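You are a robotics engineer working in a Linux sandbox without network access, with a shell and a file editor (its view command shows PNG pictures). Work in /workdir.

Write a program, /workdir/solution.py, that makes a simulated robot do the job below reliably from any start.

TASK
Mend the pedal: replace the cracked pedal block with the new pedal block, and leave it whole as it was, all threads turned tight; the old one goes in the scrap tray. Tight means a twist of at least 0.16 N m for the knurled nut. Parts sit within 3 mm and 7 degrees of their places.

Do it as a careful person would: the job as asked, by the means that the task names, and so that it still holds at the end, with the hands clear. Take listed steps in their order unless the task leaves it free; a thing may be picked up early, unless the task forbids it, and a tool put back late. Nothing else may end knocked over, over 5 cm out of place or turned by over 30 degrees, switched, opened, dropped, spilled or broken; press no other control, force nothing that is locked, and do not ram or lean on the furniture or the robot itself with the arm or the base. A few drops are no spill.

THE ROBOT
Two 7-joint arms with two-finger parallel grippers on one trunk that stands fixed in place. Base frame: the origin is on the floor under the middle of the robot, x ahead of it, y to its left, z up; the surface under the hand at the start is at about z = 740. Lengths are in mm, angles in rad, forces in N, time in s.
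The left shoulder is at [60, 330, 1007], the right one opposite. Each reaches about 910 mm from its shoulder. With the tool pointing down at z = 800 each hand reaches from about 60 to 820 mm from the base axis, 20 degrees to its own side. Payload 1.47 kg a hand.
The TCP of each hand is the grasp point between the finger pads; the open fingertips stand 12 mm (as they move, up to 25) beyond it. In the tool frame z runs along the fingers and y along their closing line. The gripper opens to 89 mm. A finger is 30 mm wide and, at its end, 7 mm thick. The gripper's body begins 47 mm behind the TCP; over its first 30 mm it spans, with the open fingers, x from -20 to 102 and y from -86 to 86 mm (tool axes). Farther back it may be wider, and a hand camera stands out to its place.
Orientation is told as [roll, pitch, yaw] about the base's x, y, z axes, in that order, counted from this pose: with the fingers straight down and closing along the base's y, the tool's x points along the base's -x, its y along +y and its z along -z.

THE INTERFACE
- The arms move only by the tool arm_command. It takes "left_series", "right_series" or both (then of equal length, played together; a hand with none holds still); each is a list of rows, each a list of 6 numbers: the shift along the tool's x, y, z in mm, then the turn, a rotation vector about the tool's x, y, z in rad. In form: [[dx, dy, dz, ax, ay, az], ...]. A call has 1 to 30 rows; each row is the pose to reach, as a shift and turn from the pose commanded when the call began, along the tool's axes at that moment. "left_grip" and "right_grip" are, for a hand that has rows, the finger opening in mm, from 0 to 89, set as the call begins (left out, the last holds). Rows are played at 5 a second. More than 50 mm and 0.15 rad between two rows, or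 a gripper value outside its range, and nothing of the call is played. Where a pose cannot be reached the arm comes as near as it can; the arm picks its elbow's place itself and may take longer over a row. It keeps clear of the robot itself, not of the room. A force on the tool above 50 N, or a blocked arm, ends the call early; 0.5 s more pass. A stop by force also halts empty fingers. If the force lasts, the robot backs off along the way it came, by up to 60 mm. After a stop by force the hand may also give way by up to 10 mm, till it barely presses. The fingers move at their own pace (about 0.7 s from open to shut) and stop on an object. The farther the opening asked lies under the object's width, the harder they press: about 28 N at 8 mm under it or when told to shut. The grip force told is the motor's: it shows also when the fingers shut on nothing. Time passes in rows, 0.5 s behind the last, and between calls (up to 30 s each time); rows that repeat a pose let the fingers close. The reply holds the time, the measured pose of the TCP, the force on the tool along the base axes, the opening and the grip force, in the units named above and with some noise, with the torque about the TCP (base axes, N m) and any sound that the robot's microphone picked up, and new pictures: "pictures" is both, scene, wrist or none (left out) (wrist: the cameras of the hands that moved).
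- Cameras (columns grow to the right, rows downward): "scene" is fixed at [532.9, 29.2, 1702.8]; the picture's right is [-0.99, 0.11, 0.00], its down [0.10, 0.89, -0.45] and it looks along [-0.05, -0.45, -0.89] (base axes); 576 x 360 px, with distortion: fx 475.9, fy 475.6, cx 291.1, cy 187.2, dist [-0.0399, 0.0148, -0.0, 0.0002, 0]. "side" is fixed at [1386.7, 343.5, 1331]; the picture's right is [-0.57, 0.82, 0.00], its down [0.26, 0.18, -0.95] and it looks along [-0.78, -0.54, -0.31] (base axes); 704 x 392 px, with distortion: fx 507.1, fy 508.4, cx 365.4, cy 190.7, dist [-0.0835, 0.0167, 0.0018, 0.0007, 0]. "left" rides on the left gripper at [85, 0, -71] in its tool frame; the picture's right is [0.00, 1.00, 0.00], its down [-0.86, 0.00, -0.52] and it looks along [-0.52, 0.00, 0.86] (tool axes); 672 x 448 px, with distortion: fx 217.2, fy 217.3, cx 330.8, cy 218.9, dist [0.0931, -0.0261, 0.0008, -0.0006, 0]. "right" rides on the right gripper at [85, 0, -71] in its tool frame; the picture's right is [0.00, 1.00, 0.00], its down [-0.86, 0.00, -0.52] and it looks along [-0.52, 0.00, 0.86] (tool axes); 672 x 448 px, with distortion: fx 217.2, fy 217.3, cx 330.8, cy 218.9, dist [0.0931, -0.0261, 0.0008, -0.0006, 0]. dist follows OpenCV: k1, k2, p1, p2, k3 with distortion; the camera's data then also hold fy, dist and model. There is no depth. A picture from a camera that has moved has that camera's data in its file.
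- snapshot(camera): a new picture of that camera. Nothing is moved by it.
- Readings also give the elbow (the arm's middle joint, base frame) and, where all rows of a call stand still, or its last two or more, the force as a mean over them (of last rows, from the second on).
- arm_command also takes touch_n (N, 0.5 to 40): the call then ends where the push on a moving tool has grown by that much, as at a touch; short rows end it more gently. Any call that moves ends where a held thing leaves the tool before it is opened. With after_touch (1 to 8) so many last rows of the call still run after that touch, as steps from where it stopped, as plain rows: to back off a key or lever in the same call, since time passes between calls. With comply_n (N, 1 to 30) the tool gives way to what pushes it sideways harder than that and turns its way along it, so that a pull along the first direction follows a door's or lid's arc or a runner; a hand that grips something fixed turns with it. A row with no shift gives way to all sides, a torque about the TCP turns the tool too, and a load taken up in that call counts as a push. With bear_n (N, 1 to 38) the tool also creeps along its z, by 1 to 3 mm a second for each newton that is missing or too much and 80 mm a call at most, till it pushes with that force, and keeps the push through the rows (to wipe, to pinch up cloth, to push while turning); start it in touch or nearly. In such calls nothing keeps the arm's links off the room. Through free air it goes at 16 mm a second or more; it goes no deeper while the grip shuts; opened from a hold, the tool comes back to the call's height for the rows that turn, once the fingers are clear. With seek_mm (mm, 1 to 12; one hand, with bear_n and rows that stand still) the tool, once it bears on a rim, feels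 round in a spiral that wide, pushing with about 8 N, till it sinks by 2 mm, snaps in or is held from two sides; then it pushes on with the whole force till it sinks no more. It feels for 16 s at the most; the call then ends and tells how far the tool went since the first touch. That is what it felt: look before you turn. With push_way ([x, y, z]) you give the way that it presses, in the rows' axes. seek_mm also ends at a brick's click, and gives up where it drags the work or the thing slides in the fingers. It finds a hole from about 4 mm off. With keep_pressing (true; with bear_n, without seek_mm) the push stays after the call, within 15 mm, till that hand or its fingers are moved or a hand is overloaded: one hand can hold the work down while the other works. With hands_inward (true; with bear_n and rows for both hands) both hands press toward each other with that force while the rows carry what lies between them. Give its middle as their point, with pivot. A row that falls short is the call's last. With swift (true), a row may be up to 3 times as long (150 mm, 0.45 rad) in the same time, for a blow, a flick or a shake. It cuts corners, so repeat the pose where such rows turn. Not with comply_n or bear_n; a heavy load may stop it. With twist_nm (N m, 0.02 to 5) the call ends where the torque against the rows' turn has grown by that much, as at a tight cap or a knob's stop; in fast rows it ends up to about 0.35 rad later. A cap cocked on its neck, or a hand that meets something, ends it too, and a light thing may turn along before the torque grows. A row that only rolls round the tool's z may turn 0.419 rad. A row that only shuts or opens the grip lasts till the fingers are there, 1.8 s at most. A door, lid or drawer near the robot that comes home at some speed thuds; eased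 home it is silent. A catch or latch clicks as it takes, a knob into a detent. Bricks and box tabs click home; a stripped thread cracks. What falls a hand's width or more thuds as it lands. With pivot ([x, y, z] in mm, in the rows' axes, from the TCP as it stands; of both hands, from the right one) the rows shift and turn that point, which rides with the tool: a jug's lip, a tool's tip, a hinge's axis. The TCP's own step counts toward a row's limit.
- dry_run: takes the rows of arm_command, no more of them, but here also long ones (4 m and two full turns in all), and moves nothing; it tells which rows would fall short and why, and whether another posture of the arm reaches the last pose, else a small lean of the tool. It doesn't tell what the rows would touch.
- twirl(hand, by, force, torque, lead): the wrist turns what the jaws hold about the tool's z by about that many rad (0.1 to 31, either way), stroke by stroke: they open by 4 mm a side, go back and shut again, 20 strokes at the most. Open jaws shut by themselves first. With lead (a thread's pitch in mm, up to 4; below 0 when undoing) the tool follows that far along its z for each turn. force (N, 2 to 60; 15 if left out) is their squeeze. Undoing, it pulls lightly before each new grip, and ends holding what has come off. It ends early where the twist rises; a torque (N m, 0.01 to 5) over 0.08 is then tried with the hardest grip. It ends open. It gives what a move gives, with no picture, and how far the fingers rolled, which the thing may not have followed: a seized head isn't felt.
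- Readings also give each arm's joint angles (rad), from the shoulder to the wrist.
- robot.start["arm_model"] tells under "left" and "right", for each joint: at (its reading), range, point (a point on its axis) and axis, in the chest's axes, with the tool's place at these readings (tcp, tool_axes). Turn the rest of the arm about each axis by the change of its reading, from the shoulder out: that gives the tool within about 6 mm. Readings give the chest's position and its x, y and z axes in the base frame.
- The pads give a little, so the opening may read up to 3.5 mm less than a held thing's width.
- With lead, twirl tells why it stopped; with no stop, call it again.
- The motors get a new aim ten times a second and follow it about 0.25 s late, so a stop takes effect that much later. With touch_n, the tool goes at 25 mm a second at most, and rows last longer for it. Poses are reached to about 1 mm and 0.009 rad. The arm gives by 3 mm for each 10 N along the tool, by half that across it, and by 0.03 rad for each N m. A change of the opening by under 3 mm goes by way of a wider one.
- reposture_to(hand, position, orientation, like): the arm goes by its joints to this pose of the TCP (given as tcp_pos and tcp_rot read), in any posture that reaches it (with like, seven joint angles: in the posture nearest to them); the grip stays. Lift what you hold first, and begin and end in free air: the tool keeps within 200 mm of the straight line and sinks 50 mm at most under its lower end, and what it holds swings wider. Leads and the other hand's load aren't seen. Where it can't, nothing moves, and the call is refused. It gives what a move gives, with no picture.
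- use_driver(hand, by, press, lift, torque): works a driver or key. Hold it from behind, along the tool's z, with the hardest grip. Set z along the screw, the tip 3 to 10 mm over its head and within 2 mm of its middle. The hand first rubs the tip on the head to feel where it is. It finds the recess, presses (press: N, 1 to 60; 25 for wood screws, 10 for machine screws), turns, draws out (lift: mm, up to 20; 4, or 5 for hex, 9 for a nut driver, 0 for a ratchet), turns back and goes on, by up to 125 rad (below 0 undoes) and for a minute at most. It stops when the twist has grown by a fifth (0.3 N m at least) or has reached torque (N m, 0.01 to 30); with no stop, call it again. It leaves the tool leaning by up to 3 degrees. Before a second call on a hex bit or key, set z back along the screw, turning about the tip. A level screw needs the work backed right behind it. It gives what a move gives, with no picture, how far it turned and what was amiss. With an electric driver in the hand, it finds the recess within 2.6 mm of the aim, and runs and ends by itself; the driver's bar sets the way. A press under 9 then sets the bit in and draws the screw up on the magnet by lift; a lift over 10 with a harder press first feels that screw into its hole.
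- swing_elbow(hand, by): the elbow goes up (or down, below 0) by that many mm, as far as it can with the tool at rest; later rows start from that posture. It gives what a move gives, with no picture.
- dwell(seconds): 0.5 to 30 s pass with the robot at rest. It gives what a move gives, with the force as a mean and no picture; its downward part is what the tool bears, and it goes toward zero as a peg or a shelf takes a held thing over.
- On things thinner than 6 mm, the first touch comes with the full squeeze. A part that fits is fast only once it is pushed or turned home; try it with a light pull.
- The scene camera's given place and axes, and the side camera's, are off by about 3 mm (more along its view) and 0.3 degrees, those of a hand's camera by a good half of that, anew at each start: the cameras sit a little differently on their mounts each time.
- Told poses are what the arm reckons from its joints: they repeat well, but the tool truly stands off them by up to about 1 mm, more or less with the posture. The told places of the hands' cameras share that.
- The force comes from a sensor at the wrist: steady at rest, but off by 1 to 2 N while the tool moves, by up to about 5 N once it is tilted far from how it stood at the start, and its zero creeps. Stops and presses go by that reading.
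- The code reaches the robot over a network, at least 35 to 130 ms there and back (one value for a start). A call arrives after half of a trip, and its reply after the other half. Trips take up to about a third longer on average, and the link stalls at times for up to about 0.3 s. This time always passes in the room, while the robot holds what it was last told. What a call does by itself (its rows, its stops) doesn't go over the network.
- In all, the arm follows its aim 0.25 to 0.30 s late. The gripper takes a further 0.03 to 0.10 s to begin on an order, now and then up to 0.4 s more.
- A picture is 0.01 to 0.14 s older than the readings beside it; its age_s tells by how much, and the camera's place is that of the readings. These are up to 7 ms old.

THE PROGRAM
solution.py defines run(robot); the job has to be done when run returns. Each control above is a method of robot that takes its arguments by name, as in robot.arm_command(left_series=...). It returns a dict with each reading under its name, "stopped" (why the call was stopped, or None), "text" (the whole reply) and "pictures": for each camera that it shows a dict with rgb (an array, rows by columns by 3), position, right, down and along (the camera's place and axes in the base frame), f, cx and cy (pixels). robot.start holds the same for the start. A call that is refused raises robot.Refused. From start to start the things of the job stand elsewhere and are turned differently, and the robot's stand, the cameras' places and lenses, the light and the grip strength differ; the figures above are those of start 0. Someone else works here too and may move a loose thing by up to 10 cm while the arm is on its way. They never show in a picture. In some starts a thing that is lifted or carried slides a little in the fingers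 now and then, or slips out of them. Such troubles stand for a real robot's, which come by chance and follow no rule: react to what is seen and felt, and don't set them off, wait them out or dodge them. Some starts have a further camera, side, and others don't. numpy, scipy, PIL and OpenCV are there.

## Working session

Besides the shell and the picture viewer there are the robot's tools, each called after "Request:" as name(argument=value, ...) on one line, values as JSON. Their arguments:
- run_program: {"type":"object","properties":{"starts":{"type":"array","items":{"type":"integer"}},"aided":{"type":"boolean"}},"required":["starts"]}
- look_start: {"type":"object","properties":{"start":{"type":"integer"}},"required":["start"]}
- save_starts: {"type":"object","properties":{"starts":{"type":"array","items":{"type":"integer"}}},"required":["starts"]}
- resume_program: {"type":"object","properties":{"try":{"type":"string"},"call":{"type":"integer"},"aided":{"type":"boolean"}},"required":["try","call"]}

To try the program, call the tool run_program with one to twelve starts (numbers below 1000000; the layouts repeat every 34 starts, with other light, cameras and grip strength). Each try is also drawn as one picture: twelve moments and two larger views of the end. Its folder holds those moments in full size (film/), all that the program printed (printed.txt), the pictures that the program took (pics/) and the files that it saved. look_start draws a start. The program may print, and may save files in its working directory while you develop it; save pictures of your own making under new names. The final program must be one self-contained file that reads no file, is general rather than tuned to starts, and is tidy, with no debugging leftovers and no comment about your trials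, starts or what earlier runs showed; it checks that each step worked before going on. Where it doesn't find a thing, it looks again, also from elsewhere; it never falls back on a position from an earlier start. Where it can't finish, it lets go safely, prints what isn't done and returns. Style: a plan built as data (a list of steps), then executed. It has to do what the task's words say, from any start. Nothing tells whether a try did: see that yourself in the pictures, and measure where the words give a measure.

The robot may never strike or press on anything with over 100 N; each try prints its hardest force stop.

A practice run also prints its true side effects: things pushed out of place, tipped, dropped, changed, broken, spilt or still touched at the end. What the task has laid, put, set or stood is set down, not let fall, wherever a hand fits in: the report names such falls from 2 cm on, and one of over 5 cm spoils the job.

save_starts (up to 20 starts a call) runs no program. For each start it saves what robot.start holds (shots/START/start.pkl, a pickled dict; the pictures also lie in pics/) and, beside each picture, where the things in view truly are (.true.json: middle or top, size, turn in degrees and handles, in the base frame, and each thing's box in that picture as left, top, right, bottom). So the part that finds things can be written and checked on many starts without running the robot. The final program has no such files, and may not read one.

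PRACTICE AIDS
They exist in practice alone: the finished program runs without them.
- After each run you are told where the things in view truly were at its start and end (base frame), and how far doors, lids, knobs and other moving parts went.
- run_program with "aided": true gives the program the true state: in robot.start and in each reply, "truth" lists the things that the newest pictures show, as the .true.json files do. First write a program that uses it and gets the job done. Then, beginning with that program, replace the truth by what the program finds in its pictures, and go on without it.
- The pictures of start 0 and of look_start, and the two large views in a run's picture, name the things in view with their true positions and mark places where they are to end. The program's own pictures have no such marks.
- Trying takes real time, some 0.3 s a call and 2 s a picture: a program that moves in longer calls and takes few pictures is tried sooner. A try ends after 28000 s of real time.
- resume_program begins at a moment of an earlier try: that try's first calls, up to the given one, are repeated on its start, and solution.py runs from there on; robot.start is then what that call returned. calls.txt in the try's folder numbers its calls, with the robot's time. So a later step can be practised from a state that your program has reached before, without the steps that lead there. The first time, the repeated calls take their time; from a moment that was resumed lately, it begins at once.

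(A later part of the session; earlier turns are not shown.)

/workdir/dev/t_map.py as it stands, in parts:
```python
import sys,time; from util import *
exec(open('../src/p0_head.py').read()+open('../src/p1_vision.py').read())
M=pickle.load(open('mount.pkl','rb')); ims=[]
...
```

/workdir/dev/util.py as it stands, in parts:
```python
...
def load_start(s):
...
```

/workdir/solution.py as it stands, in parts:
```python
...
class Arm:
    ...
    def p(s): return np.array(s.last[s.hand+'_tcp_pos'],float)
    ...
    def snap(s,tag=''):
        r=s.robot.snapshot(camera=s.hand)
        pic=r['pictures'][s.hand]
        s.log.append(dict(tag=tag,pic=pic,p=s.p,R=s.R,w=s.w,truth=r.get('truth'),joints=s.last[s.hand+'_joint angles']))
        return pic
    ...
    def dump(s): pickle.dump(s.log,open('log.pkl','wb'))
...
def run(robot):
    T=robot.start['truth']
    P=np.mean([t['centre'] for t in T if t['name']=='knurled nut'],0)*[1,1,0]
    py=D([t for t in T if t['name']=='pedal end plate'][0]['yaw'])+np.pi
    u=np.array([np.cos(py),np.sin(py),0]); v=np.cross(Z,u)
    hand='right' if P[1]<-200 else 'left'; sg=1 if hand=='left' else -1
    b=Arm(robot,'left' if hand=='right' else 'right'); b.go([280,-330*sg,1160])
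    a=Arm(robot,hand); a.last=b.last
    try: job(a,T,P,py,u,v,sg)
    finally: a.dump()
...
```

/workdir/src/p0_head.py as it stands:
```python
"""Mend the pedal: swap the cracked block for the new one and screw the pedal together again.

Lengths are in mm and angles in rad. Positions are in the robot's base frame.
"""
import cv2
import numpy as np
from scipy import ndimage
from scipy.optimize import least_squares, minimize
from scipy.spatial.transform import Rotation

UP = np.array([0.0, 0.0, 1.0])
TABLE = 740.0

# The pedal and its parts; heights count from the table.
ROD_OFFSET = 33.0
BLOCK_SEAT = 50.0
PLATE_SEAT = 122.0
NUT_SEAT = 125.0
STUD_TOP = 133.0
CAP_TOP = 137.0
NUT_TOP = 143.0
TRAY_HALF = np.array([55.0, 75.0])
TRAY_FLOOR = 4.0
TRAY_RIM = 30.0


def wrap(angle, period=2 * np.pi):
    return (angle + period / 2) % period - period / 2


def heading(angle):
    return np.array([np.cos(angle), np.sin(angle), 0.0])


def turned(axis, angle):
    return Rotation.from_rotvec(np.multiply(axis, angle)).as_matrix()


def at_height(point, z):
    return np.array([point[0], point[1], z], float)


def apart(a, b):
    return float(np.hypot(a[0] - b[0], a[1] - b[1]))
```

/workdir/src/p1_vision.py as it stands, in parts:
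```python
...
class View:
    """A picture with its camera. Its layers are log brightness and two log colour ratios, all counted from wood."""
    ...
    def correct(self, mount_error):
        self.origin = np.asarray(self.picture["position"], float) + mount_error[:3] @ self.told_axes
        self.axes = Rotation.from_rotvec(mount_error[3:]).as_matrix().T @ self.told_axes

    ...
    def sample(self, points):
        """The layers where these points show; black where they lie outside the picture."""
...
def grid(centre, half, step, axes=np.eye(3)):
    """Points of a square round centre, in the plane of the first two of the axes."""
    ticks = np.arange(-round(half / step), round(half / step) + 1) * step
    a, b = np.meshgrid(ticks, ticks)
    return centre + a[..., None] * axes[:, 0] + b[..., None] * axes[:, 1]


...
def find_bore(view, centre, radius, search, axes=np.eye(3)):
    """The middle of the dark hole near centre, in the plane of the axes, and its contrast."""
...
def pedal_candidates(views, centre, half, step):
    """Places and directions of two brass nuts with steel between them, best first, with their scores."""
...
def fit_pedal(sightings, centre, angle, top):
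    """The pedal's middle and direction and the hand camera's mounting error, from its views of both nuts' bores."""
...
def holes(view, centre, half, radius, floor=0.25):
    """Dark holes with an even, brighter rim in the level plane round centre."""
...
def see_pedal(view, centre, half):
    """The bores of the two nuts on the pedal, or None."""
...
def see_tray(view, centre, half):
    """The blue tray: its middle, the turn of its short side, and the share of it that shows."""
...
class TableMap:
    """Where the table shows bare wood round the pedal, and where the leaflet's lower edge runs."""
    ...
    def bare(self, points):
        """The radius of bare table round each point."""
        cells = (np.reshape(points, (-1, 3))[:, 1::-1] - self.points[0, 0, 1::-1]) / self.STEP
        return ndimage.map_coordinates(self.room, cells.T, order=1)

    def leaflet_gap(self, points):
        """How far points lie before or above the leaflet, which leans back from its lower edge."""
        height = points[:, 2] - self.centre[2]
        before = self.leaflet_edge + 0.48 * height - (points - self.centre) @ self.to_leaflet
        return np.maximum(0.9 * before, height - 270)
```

```bash
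cd /workdir/src && cat > p2_arm.py <<'E'


# ---------------------------------------------------------------- the arm

FINGER_TIP = 25.0
FINGERS_DOWN = np.diag([-1.0, 1.0, -1.0])
WRIST_RANGE = 2.65
STILL = [0.0] * 6


class Setback(Exception):
    """A step didn't work out; it may be tried again."""


def pointing_down(yaw, lean=0.0):
    """The tool's axes with the fingers down, leaned about their closing line."""
    return turned(UP, yaw) @ turned([0, 1, 0], lean) @ FINGERS_DOWN


def yaw_of(rotation):
    return np.arctan2(-rotation[0, 1], rotation[1, 1])


def hand_points(opening):
    """Points on the outside of the hand, in the tool's axes."""
    gap = opening / 2
    finger = [(-15, 15, gap, gap + 8, 0, FINGER_TIP), (-15, 15, gap, gap + 13, -16, 0),
              (-12, 12, gap, gap + 20, -35, -16), (-8, 8, gap, gap + 32, -47, -33), (-8, 8, gap, gap + 43, -92, -45)]
    body = [(-23, 23, -54, 54, -70, -47), (-36, 36, -55, 55, -150, -70), (-59, -36, -21, 21, -121, -79),
            (36, 107, -15, 15, -125, -61), (-50, 50, -50, 50, -290, -150)]
    mirrored = [(x0, x1, -y1, -y0, z0, z1) for x0, x1, y0, y1, z0, z1 in finger]
    points = []
    for box in np.reshape(finger + mirrored + body, (-1, 3, 2)):
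        ticks = [np.linspace(low, high, int((high - low) / 14) + 2) for low, high in box]
        cells = np.stack(np.meshgrid(*ticks), -1).reshape(-1, 3)
        points.append(cells[((cells == box[:, 0]) | (cells == box[:, 1])).any(1)])
    return np.vstack(points)


class Arm:
    """One arm, moved by poses in the base frame."""

    def __init__(self, robot, side):
        self.robot, self.side, self.reading = robot, side, robot.start
        self.sense = 1 if side == "left" else -1
        shoulder = robot.start["arm_model"][side]["point"][0]
        self.shoulder = np.add(robot.start["chest position"], np.dot(shoulder, robot.start["chest axes"]))
        self.mount_error = np.zeros(6)

    @property
    def position(self):
        return np.array(self.reading[self.side + "_tcp_pos"], float)

    @property
    def rotation(self):
        return Rotation.from_euler("xyz", self.reading[self.side + "_tcp_rot"]).as_matrix() @ FINGERS_DOWN

    @property
    def width(self):
        return self.reading[self.side + "_gripper_width"]

    @property
    def twist(self):
        """The last joint's angle, counted anticlockwise from above."""
        return self.sense * self.reading[self.side + "_joint angles"][6]

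    @property
    def stopped(self):
        return self.reading.get("stopped")

    def look(self):
        return View(self.robot.snapshot(camera=self.side)["pictures"][self.side], True, self.mount_error)

    def bearing(self, point):
        return np.arctan2(point[1] - self.shoulder[1], point[0] - self.shoulder[0])

    def easy_yaw(self, point):
        """The yaw that has the wrist near the middle of its range over a point."""
        return self.bearing(point) + np.pi

    def slack(self, position, rotation):
        """How far a pose lies inside the reach: the wrist's bend sits 247 behind the TCP and 76 beside the tool."""
        to_wrist = position - 247 * rotation[:, 2] - self.shoulder
        along = to_wrist @ rotation[:, 2]
        return 649 - np.hypot(along, np.linalg.norm(to_wrist - along * rotation[:, 2]) - 76)

    def within_reach(self, position, rotation):
        """The pose, tipped outward about the fingers' ends by as little as the reach asks for."""
        pivot = position + 20 * rotation[:, 2]
        axis = np.cross(heading(self.bearing(position)), UP)
        for tip in np.arange(0.0, 0.7, 0.004):
            tipped = turned(axis, tip) @ rotation
            if self.slack(pivot - 20 * tipped[:, 2], tipped) >= 5:
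                return pivot - 20 * tipped[:, 2], tipped
        raise Setback("a place is out of reach")

    def command(self, rows, grip=None, **options):
        """Plays rows; tells whether they ran to their end."""
        options[self.side + "_series"] = np.asarray(rows, float).tolist()
        if grip is not None:
            options[self.side + "_grip"] = float(grip)
        self.reading = self.robot.arm_command(**options)
        return not self.stopped

    def grip(self, opening):
        self.command([STILL], opening)

    def move(self, position, rotation, step=40.0, swing=None, hold=0, grip=None, **options):
        """Goes straight to a pose; swing is the way round the vertical, where the shorter one won't do."""
        start, start_rotation = self.position, self.rotation
        position, rotation = self.within_reach(position, rotation)
        if swing is None:
            swing = wrap(yaw_of(rotation) - yaw_of(start_rotation))
        rest = Rotation.from_matrix(turned(UP, -swing) @ rotation @ start_rotation.T).as_rotvec()
        count = int(max(np.linalg.norm(position - start) / step, (abs(swing) + np.linalg.norm(rest)) / 0.13)) + 1
        shares = np.r_[np.arange(1, count + 1) / count, np.ones(hold)]
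        for first in range(0, len(shares), 22):
            here, axes = self.position, self.rotation
            rows = [np.r_[(start + share * (position - start) - here) @ axes,
                          Rotation.from_matrix(axes.T @ turned(UP, share * swing) @ turned(rest, share)
                                               @ start_rotation).as_rotvec()] for share in shares[first:first + 22]]
            if not self.command(rows, grip, **options):
                return False
        return True

    def settle(self, position, rotation, **options):
        """Takes out what a move has left of the way to a pose."""
        for _ in range(2):
            if apart(self.position, self.within_reach(position, rotation)[0]) > 0.35:
                self.move(position, rotation, **options)

    def roll(self, angle, step=0.41, lead=0.0, before=(), **options):
        """Rolls anticlockwise from above, rising by lead for each turn, after the shifts given in before."""
        rows = [np.r_[shift, 0, 0, 0] for shift in before]
        start = rows[-1] if rows else np.zeros(6)
        count = int(abs(angle) / step) + 1
        rows += [start - np.array([0, 0, lead / (2 * np.pi), 0, 0, 1]) * angle * (k + 1) / count for k in range(count)]
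        return self.command(rows, **options)

    def sweep(self, position, rotation, grip=None):
        """Goes to a pose through free air, the way round that keeps the wrist inside its range."""
        sideways = wrap(self.bearing(position) - self.bearing(self.position))
        swing = min(wrap(yaw_of(rotation) - yaw_of(self.rotation)) + np.array([-2, 0, 2]) * np.pi,
                    key=lambda angle: abs(self.twist + angle - sideways))
        early = np.clip(self.twist + swing, -WRIST_RANGE, WRIST_RANGE) - self.twist
        if abs(early) > 0.5 and self.rotation[2, 2] < -0.97:
            yaw = yaw_of(self.rotation)
            if not self.roll(early, grip=grip):
                return False
            swing -= early + wrap(yaw_of(self.rotation) - yaw - early)
        return self.move(position, rotation, swing=swing, grip=grip)

    def twirl(self, angle, torque):
        self.reading = self.robot.twirl(hand=self.side, by=angle, force=30, torque=torque, lead=1.0)
E
cat > p3_job.py <<'E'


# ---------------------------------------------------------------- the parts

@dataclass(frozen=True)
class Kind:
    """The shape of a part, whose own axes have their origin in the middle of its underside."""
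    half: tuple
    height: float
    width: float
    depth: float
    turns: int
    holes: tuple
    hole_radius: float
    see: object
    sure: float


NUT = Kind((11, 11), 18, 22.0, 10, 12, ((0, 0, 18),), 3.0, see_nuts, 0.4)
PLATE = Kind((49, 14), 15, 17.2, 10, 2, ((-ROD_OFFSET, 0, 3), (ROD_OFFSET, 0, 3)), 3.8, see_plates, 0.52)
BLOCK = Kind((12, 12), 72, 24.0, 30, 4, ((0, 0, 72),), 3.4, see_blocks, 0.7)


@dataclass(eq=False)
class Part:
    """A part, its place (pedal, table, hand, tray or lost) and its pose; in the hand, the pose is in tool axes."""
    name: str
    kind: Kind
    place: str = "lost"
    foot: np.ndarray = None
    axes: np.ndarray = None
    turned_by: float = 0.0

    def put(self, place, foot, axes):
        self.place, self.foot, self.axes = place, np.array(foot, float), axes

    @property
    def top(self):
        return self.foot + self.kind.height * self.axes[:, 2]

    @property
    def turn(self):
        return np.arctan2(self.axes[1, 0], self.axes[0, 0])


def prism_gap(points, centre, turn, half, top):
    """How far points lie outside a box that stands on the table."""
    local = np.abs((points - centre) @ turned(UP, turn))
    outside = np.column_stack([local[:, :2] - half, points[:, 2] - top])
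    return np.linalg.norm(np.maximum(outside, 0), axis=1) + np.minimum(outside.max(1), 0)


# ---------------------------------------------------------------- the job

class Job:
    """What is known of the bench, and the skills that the plan's steps are made of."""

    def __init__(self, robot):
        self.robot = robot
        self.arms = [Arm(robot, side) for side in ("left", "right")]
        self.arm = self.arms[0]
        self.centre = self.angle = self.table = self.tray = None
        self.views = []
        self.parts = {name: Part(name, kind) for name, kind in (
            ("first nut", NUT), ("second nut", NUT), ("end plate", PLATE), ("cracked block", BLOCK), ("new block", BLOCK))}

    # ---- what stands where

    @property
    def load(self):
        return next((part for part in self.parts.values() if part.place == "hand"), None)

    def level(self, point, height):
        """The point at a height over the table."""
        return at_height(point, self.centre[2] + height)

    def seat(self, name):
        """Where a part's underside belongs on the pedal."""
        side, height = {"first nut": (1, NUT_SEAT), "second nut": (-1, NUT_SEAT), "end plate": (0, PLATE_SEAT),
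                        "cracked block": (-1, BLOCK_SEAT), "new block": (-1, BLOCK_SEAT)}[name]
        return self.level(self.centre + side * ROD_OFFSET * heading(self.angle), height)

    def obstacles(self, but=None):
        """Boxes round all that stands on the table: middle, turn, half sizes and the height of the top."""
        floor = self.centre[2]
        capped = self.parts["end plate"].place == "pedal"
        boxes = [(self.centre, self.angle, (66, 46), floor + 12), (self.centre, self.angle, (50, 34), floor + 52),
                 (self.centre, self.angle, (50, 15), floor + (NUT_TOP if capped else STUD_TOP))]
        if self.tray:
            middle, turn = self.tray
            for across, (reach, run) in enumerate((TRAY_HALF, TRAY_HALF[::-1])):
                normal = turn + across * np.pi / 2
                boxes += [(middle + side * reach * heading(normal), normal, (7, run + 7), floor + TRAY_RIM)
                          for side in (-1, 1)]
        return boxes + [(part.foot, part.turn, part.kind.half, part.top[2]) for part in self.parts.values()
                        if part.place in ("table", "tray") and part is not but]

    def clearance(self, points, but=None):
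        if points[:, 2].min() < self.centre[2] + 1:
            return 0.0
        gaps = [prism_gap(points, *box).min() for box in self.obstacles(but)]
        return min(*gaps, self.table.leaflet_gap(points).min())

    def look(self):
        """Takes a picture and notes the places of the loose things that it shows; returns those parts."""
        view = self.arm.look()
        self.note_tray(view)
        return view, self.note_parts(view)

    def note_tray(self, view):
        middle, turn, share = see_tray(view, self.centre, 330)
        moved = self.tray is None or apart(middle, self.tray[0]) > 25
        if share > 0.8 or (moved and share > 0.4):
            self.tray = middle, turn

    def note_parts(self, view):
        seen = []
        for kind in (NUT, PLATE, BLOCK):
            parts = [part for part in self.parts.values() if part.kind is kind and part.place in ("table", "lost")
                     and part.name != "cracked block"]
            if not parts:
                continue
            height = kind.holes[0][2]
            found = kind.see(view, self.level(view.origin, height), 300)
            pairs = sorted((apart(point, part.foot), k, n) for k, (point, _, _) in enumerate(found)
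                           for n, part in enumerate(parts))
            taken = set()
            for distance, k, n in pairs:
                part, (point, turn, score) = parts[n], found[k]
                expected = part.place == "table" and distance < 5
                if k in taken or part in seen or score < kind.sure * (0.55 if expected else 1):
                    continue
                if part.place == "lost" or distance < 130:
                    turn = part.turn + wrap(turn - part.turn, 2 * np.pi / kind.turns) * (kind is not NUT)
                    part.put("table", self.level(point, 0), turned(UP, turn))
                    taken.add(k)
                    seen.append(part)
        return seen

    # ---- moving about

    def go(self, position, rotation, **options):
        if not self.arm.move(position, rotation, **options):
            self.check_load()
            raise Setback(f"the arm was stopped: {self.arm.stopped}")

    def travel_height(self):
        load = self.load
        hang = max(FINGER_TIP, -(self.arm.rotation @ load.foot)[2]) if load else FINGER_TIP
        return self.centre[2] + NUT_TOP + 18 + hang

    def rise(self):
        arm, height = self.arm, self.travel_height()
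        if arm.position[2] < height - 8:
            self.go(at_height(arm.position, height), arm.rotation, step=20)

    def travel(self, point, rotation, grip=None, height=0.0):
        """Rises, and goes to hover over a point."""
        arm = self.arm
        self.rise()
        goal = at_height(point, max(self.travel_height(), self.centre[2] + height))
        swept = hand_points(arm.width)
        while goal[2] < self.centre[2] + 260 and min(
                self.table.leaflet_gap(at_height(place, goal[2]) + swept @ pointing_down(yaw).T).min()
                for place in (goal, arm.position) for yaw in np.arange(8) * np.pi / 4) < 10:
            goal[2] += 20
        if goal[2] > arm.position[2] + 15 and apart(goal, arm.position) > 5:
            self.go(at_height(arm.position, goal[2]), arm.rotation)
        if not arm.sweep(goal, rotation, grip):
            self.check_load()
            raise Setback(f"the arm was stopped: {arm.stopped}")
        self.check_load()

    def lower(self, position, rotation, guarded=25.0, **options):
        """Goes down to a pose, the last stretch feeling its way."""
        early = position + guarded * UP
        if self.arm.position[2] > early[2] + 3:
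            self.go(early, rotation, step=11, **options)
        self.arm.settle(at_height(position, self.arm.position[2]), rotation)
        if guarded:
            self.go(position, rotation, step=5, touch_n=6, **options)

    def feel_down(self, position, rotation, step=1.5, force=3.0):
        """Goes on down toward a pose; tells whether something was met."""
        met = not self.arm.move(position, rotation, step=step, touch_n=force)
        self.check_load()
        return met

    def handiest(self, point, yaw, turns, toward=0.0):
        """Of the yaws that are alike to a part, the one that brings the wrist nearest to an angle."""
        return min(yaw + np.arange(turns) * 2 * np.pi / turns,
                   key=lambda choice: abs(wrap(choice - self.arm.easy_yaw(point)) - toward))

    def hover_to_see(self, point, height=220.0):
        yaw = self.arm.easy_yaw(point)
        self.travel(point + 40 * heading(yaw), pointing_down(yaw), height=height)
        return self.look()

    # ---- holding things

    def has_hold(self, kind):
        return -3.0 < self.arm.width - kind.width < 2.0

    def check_load(self):
        part, arm = self.load, self.arm
        if part and not self.has_hold(part.kind):
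            part.put("lost", self.level(arm.position, 0), turned(UP, 0))
            raise Setback(f"the {part.name} has left the fingers")

    def take_hold(self, part):
        """Notes how the part sits between the fingers, which have centred it."""
        arm = self.arm
        if not self.has_hold(part.kind):
            arm.grip(part.kind.width + 14)
            raise Setback(f"the fingers missed the {part.name}")
        if part.place == "table":
            view = arm.look()
            found = [find_bore(view, part.foot + part.axes @ hole, part.kind.hole_radius, 5) for hole in part.kind.holes]
            if min(contrast for _, contrast in found) > 0.25:
                holes_seen = np.array([point for point, _ in found])
                part.foot = at_height(holes_seen.mean(0), part.foot[2])
                if len(found) == 2:
                    part.axes = turned(UP, np.arctan2(*(holes_seen[1] - holes_seen[0])[1::-1]))
        if part.kind is BLOCK:
            yaw = yaw_of(arm.rotation)
            part.axes = turned(UP, yaw + np.round((part.turn - yaw) / (np.pi / 2)) * np.pi / 2)
        part.put("hand", (part.foot - arm.position) @ arm.rotation * [1, 0, 1], arm.rotation.T @ part.axes)

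    def pose_for(self, part, foot, yaw):
        """The tool's pose, at a yaw, that has the held part upright with its underside at foot."""
        upright = part.axes.T
        rotation = turned(UP, yaw - yaw_of(upright)) @ upright
        return foot - rotation @ part.foot, rotation

    def yaw_to_fit(self, part):
        """The tool's yaw that has the held part in line with the pedal."""
        return self.handiest(self.seat(part.name), self.angle + yaw_of(part.axes.T), 2)

    def let_go(self, part, place, opening=None):
        arm = self.arm
        foot, axes = arm.position + arm.rotation @ part.foot, arm.rotation @ part.axes
        part.put(place, self.level(foot, 0) if place == "table" else foot, turned(UP, np.arctan2(axes[1, 0], axes[0, 0])))
        arm.grip(opening or part.kind.width + 13)
        self.go(arm.position + (part.kind.depth + 8) * UP, arm.rotation, step=10)

    def grip_pose(self, part, yaw, lean=0.0, depth=None):
        rotation = pointing_down(yaw, lean)
        depth = (depth or part.kind.depth) - 10 * abs(np.sin(lean))
        return part.top - depth * UP - FINGER_TIP * rotation[:, 2], rotation

    def best_grip(self, part):
        """The grip in reach that best keeps clear of the other things; leaned or shallow only where needed."""
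        kind, choices = part.kind, []
        hand = hand_points(kind.width + 14)
        depths = (kind.depth, 20, 12) if kind is BLOCK else (kind.depth,)
        for yaw in part.turn + np.pi / 2 * (kind is PLATE) + np.arange(kind.turns) * 2 * np.pi / kind.turns:
            twist = wrap(yaw - self.arm.easy_yaw(part.foot))
            for lean, depth in product((0, -0.15, 0.15, -0.3, 0.3, -0.45, 0.45), depths):
                position, rotation = self.grip_pose(part, yaw, lean, depth)
                if abs(twist) < 2.5 and self.arm.slack(position, rotation) > 6:
                    gap = self.clearance(position + hand @ rotation.T, part)
                    awkward = 45 + 60 * abs(lean) + kind.depth - depth if lean or depth < kind.depth else 0
                    if gap > 3:
                        choices.append((400 / min(gap, 40) + 5 * twist ** 2 + awkward, yaw, lean, depth))
        if not choices:
            raise Setback(f"the hand has no way to the {part.name}")
        return min(choices)[1:]

    def search(self, part):
        """Looks for a part where it was last, then from places all round."""
        middle = part.foot.copy()
        out = heading(self.arm.bearing(middle))
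        side = np.cross(UP, out)
        for point in (middle, middle - 90 * out + 90 * side, middle - 90 * out - 90 * side, self.centre):
            if part in self.hover_to_see(point)[1]:
                return
            part.place = "lost"
        raise Setback(f"the {part.name} is nowhere to be seen")

    def pick_up(self, part):
        """Takes a part from the table; tells whether it is held straight and deep."""
        opening = part.kind.width + 14
        if part.place == "lost":
            self.search(part)
        for _ in range(4):
            yaw, lean, depth = self.best_grip(part)
            planned = part.foot.copy()
            position, rotation = self.grip_pose(part, yaw, lean, depth)
            self.travel(position, rotation, opening)
            for hover in (None, depth + 25):
                if hover:
                    self.lower(position + hover * UP, rotation, 0)
                turn = part.turn
                if part not in self.look()[1]:
                    self.search(part)
                    break
                if apart(part.foot, planned) > 8 or abs(part.turn - turn) > 0.2:
                    break
                yaw += part.turn - turn
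                position, rotation = self.grip_pose(part, yaw, lean, depth)
            else:
                self.lower(position, rotation, depth + 25)
                self.arm.settle(position, rotation)
                self.arm.grip(0)
                self.take_hold(part)
                self.go(position + 20 * UP, rotation, step=7)
                return not lean and depth == part.kind.depth
        raise Setback(f"the {part.name} doesn't keep its place")

    def free_spot(self, part):
        """A bare place near the pedal, and the tool's yaw, to put the held part down and take it again."""
        arm, choices = self.arm, []
        spots = grid(self.centre, 260, 13).reshape(-1, 3)
        room = np.minimum.reduce([self.table.bare(spots)] + [prism_gap(spots + UP, box[0], box[1], box[2], np.inf)
                                                             for box in self.obstacles()])
        hand = hand_points(part.kind.width + 14)
        down = pointing_down(0)
        reach = np.array([arm.slack(at_height(spot, self.travel_height()), down) for spot in spots])
        costs = (0.15 * np.linalg.norm(spots - self.centre, axis=1) + 2 * np.maximum(part.kind.half[0] + 40 - room, 0)
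                 + np.maximum(20 - reach, 0) + 999 * (room < part.kind.half[0] + 8))
        for k in np.argsort(costs)[:40]:
            for twist in np.arange(-2.0, 2.1, 0.5):
                yaw = arm.easy_yaw(spots[k]) + twist
                position, rotation = self.pose_for(part, spots[k], yaw)
                poses = [(position, rotation), (at_height(spots[k], position[2]), pointing_down(yaw))]
                gap = min(self.clearance(place + hand @ axes.T) for place, axes in poses)
                if costs[k] < 999 and gap > 8 and arm.slack(position, rotation) > 6:
                    choices.append((costs[k] + 600 / min(gap, 40) + 3 * twist ** 2, k, yaw))
        if not choices:
            raise Setback(f"there is no room for the {part.name}")
        _, k, yaw = min(choices)
        return spots[k], yaw

    def set_down(self, part, foot, yaw, place):
        position, rotation = self.pose_for(part, foot, yaw)
        self.lower(position + 9 * UP, rotation, 0)
        self.feel_down(position - 8 * UP, rotation, 2.0)
        self.let_go(part, place)

    def set_aside(self, part):
        spot, yaw = self.free_spot(part)
        self.travel(*self.pose_for(part, spot, yaw))
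        self.set_down(part, spot, yaw, "table")

    def fetch(self, part):
        """Ends with the part straight in the hand, after taking a new grip at a free place if need be."""
        for _ in range(3):
            if part.place == "hand":
                self.set_aside(part)
            if self.pick_up(part):
                return
        raise Setback(f"the {part.name} can't be gripped straight")

    def bring_over_seat(self, part, yaw, height):
        """Holds the part at a height over its seat."""
        foot = self.level(self.seat(part.name), height)
        self.travel(*self.pose_for(part, foot, yaw))
        self.arm.look()
        self.lower(*self.pose_for(part, foot, yaw), 0)

    def touch_cap(self):
        """The height of the end plate's cap, as the fingertips feel it."""
        rotation = pointing_down(self.handiest(self.centre, self.angle, 2))
        cap = self.level(self.centre, CAP_TOP + FINGER_TIP)
        self.travel(cap, rotation, 10)
        self.lower(cap + 14 * UP, rotation, 0)
        self.feel_down(cap + 5 * UP, rotation, 4.0) or self.feel_down(cap - 8 * UP, rotation, 1.0)
        felt = self.arm.position[2] - FINGER_TIP if self.arm.stopped else -np.inf
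        self.rise()
        return felt

    # ---- steps: finding things

    def use(self, arm):
        """Works with this arm from here on, with the other one out of its way."""
        for other in self.arms:
            if other is not arm:
                other.move(at_height(other.shoulder + [220, 0, 0], TABLE + 420), other.rotation)
                arm.reading = other.reading
        self.arm = arm

    def find_pedal(self):
        views = [View(picture, name in ("left", "right")) for name, picture in self.robot.start["pictures"].items()]
        for lookout in ((450, 400), (450, -400), (550, 50), None):
            for centre, _, _ in pedal_candidates(views, np.array([450, 0, 0]), 750, 2.5):
                arm = min(self.arms, key=lambda choice: apart(choice.shoulder, centre))
                if 250 < apart(arm.shoulder, centre) < 760:
                    view = self.look_from_above(arm, centre)
                    bores = see_pedal(view, at_height(centre, TABLE + NUT_TOP), 110)
                    if bores is not None:
                        self.centre = at_height(bores.mean(0), TABLE)
                        self.angle = np.arctan2(*(bores[1] - bores[0])[1::-1])
                        self.views = [view]
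                        self.table = TableMap(self.views, self.centre)
                        return
            if lookout:
                arm = min(self.arms, key=lambda choice: apart(choice.shoulder, lookout))
                views = [self.look_from_above(arm, lookout, 380),
                         View(self.robot.snapshot(camera="scene")["pictures"]["scene"])]
        raise Setback("the pedal is nowhere to be seen")

    def look_from_above(self, arm, point, height=300):
        self.use(arm)
        if not arm.sweep(at_height(point, TABLE + height), pointing_down(arm.easy_yaw(point))):
            raise Setback(f"the arm was stopped: {arm.stopped}")
        return arm.look()

    def measure_pedal(self):
        """Sees the pedal from several sides, which also shows how the camera sits, and feels its height."""
        arm, sightings, shades = self.arm, [], []
        yaws = sorted((wrap(self.angle + k * np.pi / 2 - arm.easy_yaw(self.centre)) for k in range(4)), key=abs)[:3]
        for twist in sorted(yaws):
            self.travel(self.centre, pointing_down(arm.easy_yaw(self.centre) + twist), 60, NUT_TOP + 52)
            view = arm.look()
            self.views.append(view)
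            bores = see_pedal(view, self.level(self.centre, NUT_TOP), 60)
            if bores is not None:
                sightings.append((view, bores[np.argsort(bores @ heading(self.angle))]))
        if len(sightings) < 2:
            raise Setback("the nuts don't show from two sides")
        floor = self.touch_cap() - CAP_TOP
        if abs(floor - self.centre[2]) > 6:
            raise Setback("the pedal's cap isn't felt where it should be")
        middle, self.angle, arm.mount_error, misfit = fit_pedal(sightings, self.centre, self.angle, floor + NUT_TOP)
        self.centre = at_height(middle, floor)
        if misfit > 2.5:
            raise Setback("the views of the pedal disagree")
        for view in self.views:
            view.correct(arm.mount_error)

    def find_cracked_block(self):
        """Turns the pedal's direction so that it points away from the darker block."""
        along = heading(self.angle)
        across = np.cross(UP, along)
        view = max(self.views[1:], key=lambda choice: abs((choice.origin - self.centre) @ across))
        face = self.level(self.centre + 12 * np.sign((view.origin - self.centre) @ across) * across, 85)
        patch = grid(face, 7, 1, np.column_stack([along, 3 * UP]))
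        ahead, behind = (np.median(view.sample(patch + side * ROD_OFFSET * along)[..., LIGHT]) for side in (1, -1))
        if abs(ahead - behind) < 0.15:
            raise Setback("neither block looks cracked")
        self.angle += np.pi * (ahead < behind)
        for name in ("first nut", "second nut", "end plate", "cracked block"):
            self.parts[name].put("pedal", self.seat(name), turned(UP, self.angle))

    def survey_table(self):
        """Maps the bare table, and finds the new block and the tray."""
        self.table = TableMap(self.views, self.centre)
        block = self.parts["new block"]
        block.put("lost", self.centre, np.eye(3))
        for view in self.views[::-1]:
            self.note_tray(view)
            self.note_parts(view)
        if block.place == "lost":
            self.search(block)
        self.search_tray(anew=False)

    def search_tray(self, anew=True):
        if anew:
            self.tray = None
        for angle in np.arange(4) * np.pi / 2:
            if self.tray:
                return
            self.hover_to_see(self.centre + 120 * heading(self.angle + np.pi + angle), 280)
        if not self.tray:
            raise Setback("the scrap tray is nowhere to be seen")

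    # ---- steps: the nuts

    def over_nut(self, nut, tips):
        """The tool's position over a nut's stud with the fingertips at a height."""
        return self.level(self.seat(nut.name), tips + FINGER_TIP)

    def reach_round_nut(self, nut, offset):
        """Brings the open fingers down round a seated nut, across the pedal but for offset, clear of the cap."""
        rotation = pointing_down(self.handiest(self.seat(nut.name), self.angle, 2) + offset)
        position = self.over_nut(nut, NUT_TOP - 11.5)
        self.travel(position, rotation, 31)
        self.lower(position, rotation, 20)
        self.arm.settle(position, rotation)

    def stroke(self, nut, sense, grip, rewind=True, **options):
        """Rolls the open fingers back, just above the cap, then turns the nut through the wrist's range."""
        arm = self.arm
        if rewind:
            position, _ = arm.within_reach(self.over_nut(nut, CAP_TOP + 1.5), pointing_down(0))
            shift = (position - arm.position) @ arm.rotation
            if not arm.roll(-sense * WRIST_RANGE - arm.twist, before=[np.zeros(3), shift], grip=30):
                raise Setback(f"the fingers caught: {arm.stopped}")
        twist = arm.twist
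        arm.roll(sense * WRIST_RANGE - twist, 0.41 if rewind else 0.3, 1.0, [np.zeros(3)], grip=grip, **options)
        if arm.width < NUT.width - 3:
            nut.put("lost", self.level(arm.position, 0), np.eye(3))
            raise Setback(f"the {nut.name} isn't between the fingers")
        nut.turned_by -= arm.twist - twist

    def comes_away(self, lift):
        """Pulls lightly at the held nut; tells whether it follows."""
        arm = self.arm
        free = arm.move(arm.position + lift * UP, arm.rotation, step=1.5, touch_n=3.5)
        return free and self.has_hold(NUT)

    def take_off_nut(self, name):
        nut, arm = self.parts[name], self.arm
        if nut.place == "pedal":
            self.reach_round_nut(nut, -0.6)
            arm.grip(0)
            arm.roll(1.2, step=0.2)
            while True:
                self.stroke(nut, 1, 12)
                hold = arm.position
                if nut.turned_by < -30 and self.comes_away(9):
                    break
                if nut.turned_by < -70:
                    raise Setback(f"the {name} doesn't come off")
            nut.turned_by = 0.0
            nut.put("hand", [0, 0, hold[2] - self.centre[2] - STUD_TOP + 1.5], FINGERS_DOWN)
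        if nut.place == "hand":
            self.set_aside(nut)

    def put_on_nut(self, name):
        nut, arm = self.parts[name], self.arm
        if nut.place != "pedal":
            self.fetch(nut)
            seat = self.seat(name)
            yaw = arm.easy_yaw(seat) + 2.0
            self.bring_over_seat(nut, yaw, STUD_TOP + 8)
            if not self.feel_down(*self.pose_for(nut, self.level(seat, NUT_SEAT + 1), yaw), 1.0):
                raise Setback(f"the {name} doesn't meet its stud")
            arm.move(arm.position - UP, arm.rotation, hold=1)
            self.stroke(nut, -1, None, rewind=False)
            if self.comes_away(5):
                raise Setback(f"the {name}'s thread hasn't caught")
            nut.put("pedal", seat, np.eye(3))
        else:
            self.reach_round_nut(nut, 0.0)
        for _ in range(14):
            self.stroke(nut, -1, 18, twist_nm=0.07)
            if arm.stopped and nut.turned_by > 25:
                arm.grip(31)
                return self.rise()
        raise Setback(f"the {name} doesn't come down on the plate")

    def tighten(self, name):
        nut = self.parts[name]
        for torque in (0.22, 0.22, 0.22, 0.2, 0.19, 0.19):
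            self.reach_round_nut(nut, 0.65)
            self.arm.twirl(1.3, torque)
            tight = "rose to the torque" in str(self.arm.stopped)
            self.arm.grip(32)
            self.rise()
            if tight:
                return
        raise Setback(f"the {name} doesn't get tight")

    # ---- steps: the plate and the blocks

    def lift_off(self, part, yaw, opening):
        """Draws a part up off the pedal's rods."""
        arm = self.arm
        position, rotation = self.grip_pose(part, yaw)
        self.travel(position, rotation, opening)
        self.lower(position, rotation, part.kind.depth + 14)
        arm.settle(position, rotation)
        arm.grip(0)
        self.take_hold(part)
        rise = self.centre[2] + STUD_TOP + 6 - (position + rotation @ part.foot)[2]
        if not arm.move(position + rise * UP, rotation, step=4, touch_n=10) or not self.has_hold(part.kind):
            arm.move(position, rotation, step=4, touch_n=6)
            part.put("pedal", self.seat(part.name), turned(UP, self.angle))
            arm.grip(opening)
            raise Setback(f"the {part.name} doesn't come off the rods")

    def take_off_plate(self, name):
        plate = self.parts[name]
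        if plate.place == "pedal":
            self.lift_off(plate, self.handiest(self.centre, self.angle + np.pi / 2, 2), 28)
        if plate.place == "hand":
            self.set_aside(plate)

    def scrap(self, name):
        block, arm = self.parts[name], self.arm
        if block.place == "pedal":
            self.lift_off(block, self.handiest(block.foot, self.angle, 2), 36)
        if block.place != "hand":
            raise Setback("lost the cracked block")
        hand = hand_points(38)
        for _ in range(4):
            middle = self.level(self.tray[0], TRAY_FLOOR)

            def cost(twist):
                position, rotation = self.pose_for(block, middle, arm.easy_yaw(middle) + twist)
                return 600 / np.clip(self.clearance(position + hand @ rotation.T), 0.1, 40) + 3 * twist ** 2

            yaw = arm.easy_yaw(middle) + min(np.arange(-2.0, 2.1, 0.25), key=cost)
            position, rotation = self.pose_for(block, middle, yaw)
            self.travel(position, rotation)
            self.look()
            if apart(self.tray[0], middle) < 12:
                self.lower(position + 45 * UP, rotation, 0)
                self.look()
            if apart(self.tray[0], middle) < 12:
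                return self.set_down(block, middle, yaw, "tray")
        raise Setback("the scrap tray doesn't keep its place")

    def slide_on(self, part):
        """Threads the held part onto the rods and lowers it to its seat."""
        arm, seat = self.arm, self.seat(part.name)
        yaw = self.yaw_to_fit(part)

        def pose(height):
            return self.pose_for(part, self.level(seat, height), yaw)

        def height():
            return (arm.position + arm.rotation @ part.foot)[2] - self.centre[2]

        self.bring_over_seat(part, yaw, STUD_TOP + 8)
        if self.feel_down(*pose(STUD_TOP - 7), 1.2):
            arm.command([STILL] * 2, bear_n=6, seek_mm=5)
            self.check_load()
        home = seat[2] - self.centre[2]
        if height() > home + 10:
            self.feel_down(*pose(home + 5), 4.0, 7.0)
        self.feel_down(*pose(home - 6), 1.2, 5.0)
        if height() > home + 4.5:
            raise Setback(f"the {part.name} doesn't go down on the rods")
        self.let_go(part, "pedal", part.kind.width + 11)
        part.put("pedal", seat, turned(UP, self.angle))

    def put_on_block(self, name):
        block = self.parts[name]
        self.fetch(block)
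        self.slide_on(block)

    def put_on_plate(self, name):
        plate = self.parts[name]
        if plate.place != "pedal":
            self.fetch(plate)
            self.slide_on(plate)
        if abs(self.touch_cap() - self.centre[2] - CAP_TOP) > 2.5:
            raise Setback("the end plate doesn't lie on the blocks")

    def check_and_withdraw(self):
        self.travel(self.centre, pointing_down(self.handiest(self.centre, self.angle + np.pi / 2, 2)), 60, 210)
        view, _ = self.look()
        bores = see_pedal(view, self.level(self.centre, NUT_TOP), 60)
        if bores is None or apart(bores.mean(0), self.centre) > 2:
            raise Setback("the nuts don't sit as they did")

    def leave_safely(self):
        """Puts down what the hand holds, and lifts the hand clear."""
        if self.load:
            self.set_aside(self.load)
        elif self.table:
            self.arm.grip(max(self.arm.width, 31))
        if self.table:
            self.rise()


# ---------------------------------------------------------------- the plan

PLAN = [
    ("find the pedal", Job.find_pedal),
    ("measure the pedal", Job.measure_pedal),
    ("tell which block is cracked", Job.find_cracked_block),
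    ("find the new block, the tray and room on the table", Job.survey_table),
    ("take off the first nut", Job.take_off_nut, "first nut"),
    ("take off the second nut", Job.take_off_nut, "second nut"),
    ("take off the end plate", Job.take_off_plate, "end plate"),
    ("put the cracked block in the scrap tray", Job.scrap, "cracked block"),
    ("put on the new block", Job.put_on_block, "new block"),
    ("put on the end plate", Job.put_on_plate, "end plate"),
    ("screw on the second nut", Job.put_on_nut, "second nut"),
    ("screw on the first nut", Job.put_on_nut, "first nut"),
    ("tighten the first nut", Job.tighten, "first nut"),
    ("tighten the second nut", Job.tighten, "second nut"),
    ("check the pedal and lift the hand clear", Job.check_and_withdraw),
]
ATTEMPTS = 4


def attempt(job, what, skill, *arguments):
    """Runs a step until it has worked; tells whether it has."""
    for _ in range(ATTEMPTS):
        try:
            skill(job, *arguments)
            return True
        except (Setback, job.robot.Refused) as trouble:
            print(f"{what}: {trouble}")
    return False


def run(robot):
    job = Job(robot)
    for number, step in enumerate(PLAN):
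        if not attempt(job, *step):
            attempt(job, "let go safely", Job.leave_safely)
            print("Not done:", "; ".join(what for what, *_ in PLAN[number:]))
            return
    print("The pedal is mended, and the cracked block is in the scrap tray.")
E
python - <<'E'
s=open('p0_head.py').read()
s=s.replace('import cv2\n','from dataclasses import dataclass\nfrom itertools import product\n\nimport cv2\n')
open('p0_head.py','w').write(s)
E
cat > dbg.py <<'E'


# ======== development only ========
import pickle, sys, traceback
class _Rec:
    def __init__(s, robot):
        s.r=robot; s.start=robot.start; s.Refused=robot.Refused; s.f=open('trace.txt','w'); s.pics=[]; s.job=None; s.n=0; s.t=0; s.last=robot.start
    def who(s):
        fr=sys._getframe(3); o=[]
        while fr and fr.f_code.co_name!='attempt':
            o.append(fr.f_code.co_name); fr=fr.f_back
        return '.'.join(x for x in o[::-1] if x not in ('command','move','go'))
    def note(s,x): s.f.write(x+'\n'); s.f.flush()
    def __getattr__(s,name):
        def call(**kw):
            s.n+=1; who=s.who()
            try: r=getattr(s.r,name)(**kw)
            except s.Refused as e:
                s.note(f'{s.n} REFUSED {who} {name} {kw} {e}'); raise
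            h=kw.get('hand') or ('left' if 'left_series' in kw else 'right' if 'right_series' in kw else s.job.arm.side)
            if name=='snapshot':
                a=s.job.arm; T=[t for t in r.get('truth') or [] if 'centre' in t and any(k in t['name'] for k in ('block','knurled nut','end plate','tray'))]
                pic=r['pictures'][kw['camera']]
                s.pics.append(dict(n=s.n,tag=who,pic={k:v for k,v in pic.items() if k!='rgb'},jpg=cv2.imencode('.png',pic['rgb'])[1],p=a.position,R=a.rotation,w=a.width,truth=T,mount=a.mount_error,
                    centre=s.job.centre,angle=s.job.angle,parts={k:(p.place,p.foot,p.axes) for k,p in s.job.parts.items()}))
                ld=s.job.load; x=''
                if ld and T:
                    c=a.position+a.rotation@(ld.foot+ld.axes[:,2]*{18:9,15:7.5,72:36}[ld.kind.height])
                    t=min(T,key=lambda t:np.linalg.norm(t['centre']-c))
                    x=f" held {t['name']} off(tool)={np.round((t['centre']-c)@a.rotation,1)} tilt={t['tilt']}"
                s.note(f"{s.n} PIC{len(s.pics)-1} {who}{x}")
            elif name!='dry_run':
                s.t=r['t']; rows=kw.get(h+'_series')
                o={k:v for k,v in kw.items() if 'series' not in k and k!='hand'}
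                s.note(f"{s.n} t={r['t']} {who} {o} rows={len(rows) if rows else 0} p={r[h+'_tcp_pos']} r={r[h+'_tcp_rot']} F={r[h+'_force']} w={r[h+'_gripper_width']} gf={r[h+'_finger_force']} q7={r[h+'_joint angles'][6]}"
                       +(f" STOP {r['stopped']}" if r['stopped'] else '')+(' SHORT '+r['text'][:200] if 'reach' in r['text'] else '')+''.join(f' {k}={r[k]}' for k in ('fingers rolled','sound','sounds') if k in r)
                       +(' TEXT '+r['text'][:400] if 'seek_mm' in kw else ''))
            return r
        return call
_run=run
def run(robot):
    rec=_Rec(robot); init=Job.__init__
    def hook(self,r): init(self,r); rec.job=self
    Job.__init__=hook
    global print
    import builtins
    def print(*a):
        builtins.print(f'[{rec.n} t={rec.t}]',*a); rec.note('PRINT '+' '.join(map(str,a)))
    try: _run(rec)
    except Exception: builtins.print(traceback.format_exc()[-1200:]); rec.note(traceback.format_exc())
    finally: pickle.dump(rec.pics,open('log.pkl','wb'))
E
cat > ../build.sh <<'E'
#!/bin/bash
cd /workdir/src
if [ "$1" = final ]; then cat p?_*.py > ../solution.py; else cat p?_*.py dbg.py > ../solution.py; fi
python -m py_compile ../solution.py && wc -l ../solution.py
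E
chmod +x ../build.sh; ../build.sh; python -m pyflakes ../solution.py 2>&1 | head
```

```text
1266 ../solution.py
python3.13: No module named pyflakes
```

```bash
cd /workdir/dev && cat > t_plan.py <<'E'
import sys,time; from util import *
exec(''.join(open(f).read() for f in sorted(glob.glob('../src/p?_*.py'))))
class Rb:
    Refused=Exception
for s in range(34):
    d,T=load_start(s); r=Rb(); r.start=d; j=Job(r)
    j.centre=at_height(T['pedal'],740); j.angle=T['yaw']+np.pi
    j.arm=a=min(j.arms,key=lambda c:apart(c.shoulder,j.centre))
    j.table=m=TableMap([View(p,k in('left','right')) for k,p in d['pictures'].items() if k!='side'],j.centre)
    u=heading(j.angle); v=np.cross(UP,u)
    if T['leaflet']:
        m.to_leaflet=heading(np.radians(T['leaflet']['yaw']+90)); m.leaflet_edge=(T['leaflet']['centre']-j.centre)@m.to_leaflet-96
    j.tray=(at_height(T['tray']['centre'],740),np.radians(T['tray']['yaw']))
    P=j.parts; B=P['new block']; B.put('table',at_height(T['new']['centre'],740),turned(UP,np.radians(T['new']['yaw'])))
    for n in ("first nut", "second nut", "end plate", "cracked block"): P[n].put('pedal',j.seat(n),turned(UP,j.angle))
    o=[]; t0=time.time()
    for n in ("first nut", "second nut", "end plate"):
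        p=P[n]; p.put('hand',[0,0,32],FINGERS_DOWN)
        try: spot,yaw=j.free_spot(p)
        except Setback as e: o.append(str(e)); p.place='lost'; continue
        pos,R=j.pose_for(p,spot,yaw); p.put('table',spot,R@p.axes)
        o.append('(%.0f,%.0f)'%((spot-j.centre)@u,(spot-j.centre)@v))
    P['cracked block'].put('tray',j.tray[0]+4*UP,np.eye(3))
    for n in ('new block','end plate','first nut'):
        p=P[n]
        if p.place=='lost': continue
        try:
            yaw,lean,depth=j.best_grip(p); pos,R=j.grip_pose(p,yaw,lean,depth)
            o.append('%s tw%.1f l%.2f d%d g%.0f;'%(n[:3],wrap(yaw-a.easy_yaw(p.foot)),lean,depth,j.clearance(pos+hand_points(p.kind.width+14)@R.T,p)))
        except Setback as e: o.append(str(e))
    print(s,a.side[0],'R%.0f/%.0f'%(apart(a.shoulder,j.seat('first nut')),apart(a.shoulder,j.seat('second nut'))),'blk(%.0f,%.0f)'%((B.foot-j.centre)@u,(B.foot-j.centre)@v),'tray y%.0f'%j.tray[0][1],*o,'%.1fs'%(time.time()-t0))
E
python t_plan.py; wc -l ../src/*.py
```

```text
0 r R486/422 blk(167,49) tray y-359 (-0,130) (78,117) (52,221) new tw-0.2 l0.00 d30 g65; end tw1.6 l0.00 d10 g62; fir tw0.0 l0.00 d10 g40; 3.3s
1 l R635/612 blk(106,-53) tray y172 (-147,37) (138,46) (184,147) new tw1.5 l0.00 d30 g5; end tw1.6 l0.00 d10 g67; fir tw0.0 l0.00 d10 g38; 3.3s
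2 l R410/390 blk(183,-29) tray y316 (52,117) (117,91) (221,78) new tw1.3 l0.00 d30 g36; end tw1.6 l0.00 d10 g50; fir tw0.5 l0.00 d10 g36; 3.4s
3 l R570/549 blk(239,83) tray y27 (9,120) (92,110) (64,211) new tw0.0 l0.00 d30 g110; end tw1.6 l0.00 d10 g61; fir tw0.5 l0.00 d10 g39; 3.3s
4 l R664/647 blk(91,118) tray y-74 (-28,120) (138,28) (-0,221) new tw0.7 l0.00 d30 g49; end tw1.1 l0.00 d10 g60; fir tw-1.0 l0.00 d10 g31; 3.4s
5 l R570/549 blk(158,5) tray y0 (-18,221) (74,221) (9,322) new tw-0.6 l0.00 d30 g33; end tw1.6 l0.00 d10 g64; fir tw0.0 l0.00 d10 g44; 3.3s
6 l R570/549 blk(138,-37) tray y-18 (9,120) (92,110) (193,64) new tw-1.4 l0.00 d30 g27; end tw1.6 l0.00 d10 g52; fir tw0.5 l0.00 d10 g39; 3.6s
7 l R387/357 blk(-49,-61) tray y375 (26,117) (130,78) (182,-13) new tw-0.6 l0.15 d20 g9; end tw1.6 l0.00 d10 g61; fir tw0.0 l0.00 d10 g37; 3.3s
8 l R431/404 blk(-130,-9) tray y328 (39,117) (-39,130) (156,26) new tw-0.2 l0.00 d30 g14; end tw1.6 l0.00 d10 g48; fir tw0.0 l0.00 d10 g39; 3.3s
9 l R617/598 blk(123,79) tray y-10 (156,-9) (-0,129) (92,184) new tw-0.3 l0.00 d30 g32; end tw-1.1 l0.00 d10 g44; fir tw0.0 l0.00 d10 g41; 3.2s
10 l R521/499 blk(144,-10) tray y355 (52,117) (-13,130) (156,104) new tw0.5 l0.00 d30 g35; end tw1.6 l0.00 d10 g49; fir tw0.5 l0.00 d10 g34; 3.3s
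11 l R570/549 blk(79,30) tray y21 (55,129) (-18,129) (165,-18) new tw-1.5 l0.15 d12 g14; end tw-1.1 l0.00 d10 g20; fir tw0.5 l0.00 d10 g38; 3.3s
12 r R427/362 blk(2,-59) tray y-383 (0,130) (78,117) (156,0) new tw-1.2 l0.00 d12 g10; end tw1.6 l0.00 d10 g47; fir tw0.0 l0.00 d10 g43; 3.3s
13 r R707/644 blk(98,81) tray y-91 (-9,267) (-83,267) (-0,368) new tw-0.8 l0.30 d30 g33; end tw1.6 l0.00 d10 g71; fir tw0.0 l0.00 d10 g47; 3.2s
14 l R664/647 blk(203,-14) tray y-29 (28,120) (110,92) (101,193) new tw0.6 l0.15 d30 g70; end tw1.6 l0.00 d10 g59; fir tw0.5 l0.00 d10 g39; 3.3s
15 l R499/469 blk(136,-44) tray y356 (39,117) (-39,130) (143,91) new tw-0.1 l0.00 d30 g26; end tw1.6 l0.00 d10 g60; fir tw0.5 l0.00 d10 g35; 3.3s
16 l R636/612 blk(159,37) tray y-11 (9,120) (92,110) (-55,202) new tw-0.6 l0.00 d30 g49; end tw1.6 l0.00 d10 g61; fir tw0.5 l0.00 d10 g36; 3.3s
17 l R570/549 blk(58,168) tray y-36 (-46,120) (101,101) (74,276) new tw0.0 l0.00 d30 g52; end tw1.6 l0.00 d10 g46; fir tw-1.0 l0.00 d10 g42; 3.4s
18 l R590/564 blk(-48,107) tray y2 (64,120) (138,64) (239,37) new tw-1.1 l0.00 d30 g29; end tw1.6 l0.00 d10 g58; fir tw0.0 l0.00 d10 g39; 4.5s
19 l R664/647 blk(94,115) tray y-37 (-28,120) (147,37) (202,129) new tw1.0 l0.00 d30 g47; end tw1.6 l0.00 d10 g50; fir tw-1.0 l0.00 d10 g37; 4.5s
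20 l R570/550 blk(19,123) tray y61 (138,64) (147,-18) (221,129) new tw0.8 l0.00 d30 g37; end tw1.6 l0.00 d10 g76; fir tw0.0 l0.00 d10 g39; 3.4s
21 l R635/612 blk(31,84) tray y16 (138,64) (-28,175) (83,175) new tw2.3 l0.00 d30 g15; end tw1.1 l0.00 d10 g35; fir tw0.0 l0.00 d10 g39; 3.4s
22 l R499/469 blk(109,19) tray y377 (-0,130) (78,130) (182,104) new tw1.5 l0.00 d30 g13; end tw1.6 l0.00 d10 g53; fir tw0.5 l0.00 d10 g45; 3.4s
23 l R681/659 blk(108,-57) tray y115 (-156,-9) (-156,64) (175,83) new tw-1.0 l0.45 d30 g17; end tw1.6 l0.00 d10 g61; fir tw0.0 l0.00 d10 g45; 3.3s
24 l R617/598 blk(171,37) tray y-38 (9,120) (101,120) (-55,202) new tw0.2 l0.00 d30 g58; end tw1.6 l0.00 d10 g58; fir tw0.5 l0.00 d10 g39; 3.6s
25 l R545/517 blk(221,173) tray y64 (175,-9) (-28,230) (257,74) new tw-0.5 l0.00 d30 g48; end tw-1.6 l0.00 d10 g34; fir tw0.5 l0.00 d10 g42; 3.5s
26 l R617/598 blk(84,66) tray y-4 (-37,129) (147,18) (-37,239) new tw1.6 l0.00 d30 g13; end tw1.6 l0.00 d10 g64; fir tw-1.0 l0.00 d10 g35; 3.4s
27 l R521/499 blk(98,78) tray y327 (-0,117) (156,13) (-52,208) new tw0.5 l0.00 d30 g17; end tw1.6 l0.00 d10 g64; fir tw0.6 l0.00 d10 g22; 3.4s
28 l R570/549 blk(115,20) tray y15 (-0,129) (83,120) (211,-28) new tw0.8 l0.00 d30 g13; end tw-1.1 l0.00 d10 g30; fir tw0.5 l0.00 d10 g42; 3.6s
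29 l R570/549 blk(122,78) tray y47 (-0,110) (156,9) (83,175) new tw0.0 l0.00 d30 g33; end tw-1.1 l0.00 d10 g37; fir tw0.5 l0.00 d10 g28; 3.5s
30 l R570/549 blk(111,122) tray y9 (9,120) (-18,184) (-120,211) new tw-0.2 l0.00 d30 g57; end tw1.6 l0.00 d10 g55; fir tw0.5 l0.00 d10 g34; 3.4s
31 l R664/647 blk(-85,22) tray y-95 (64,101) (147,37) (-120,211) new tw0.8 l0.15 d12 g14; end tw1.6 l0.00 d10 g60; fir tw0.0 l0.00 d10 g31; 3.3s
32 l R570/549 blk(-12,132) tray y-23 (92,110) (147,37) (64,211) new tw1.3 l0.00 d30 g54; end tw1.1 l0.00 d10 g47; fir tw0.0 l0.00 d10 g35; 3.4s
33 l R617/598 blk(42,109) tray y-24 (147,37) (-46,156) (202,129) new tw0.3 l0.00 d30 g30; end tw1.6 l0.00 d10 g74; fir tw0.0 l0.00 d10 g40; 3.4s
   51 ../src/dbg.py
   47 ../src/p0_head.py
  315 ../src/p1_vision.py
  154 ../src/p2_arm.py
  699 ../src/p3_job.py
 1266 total
```

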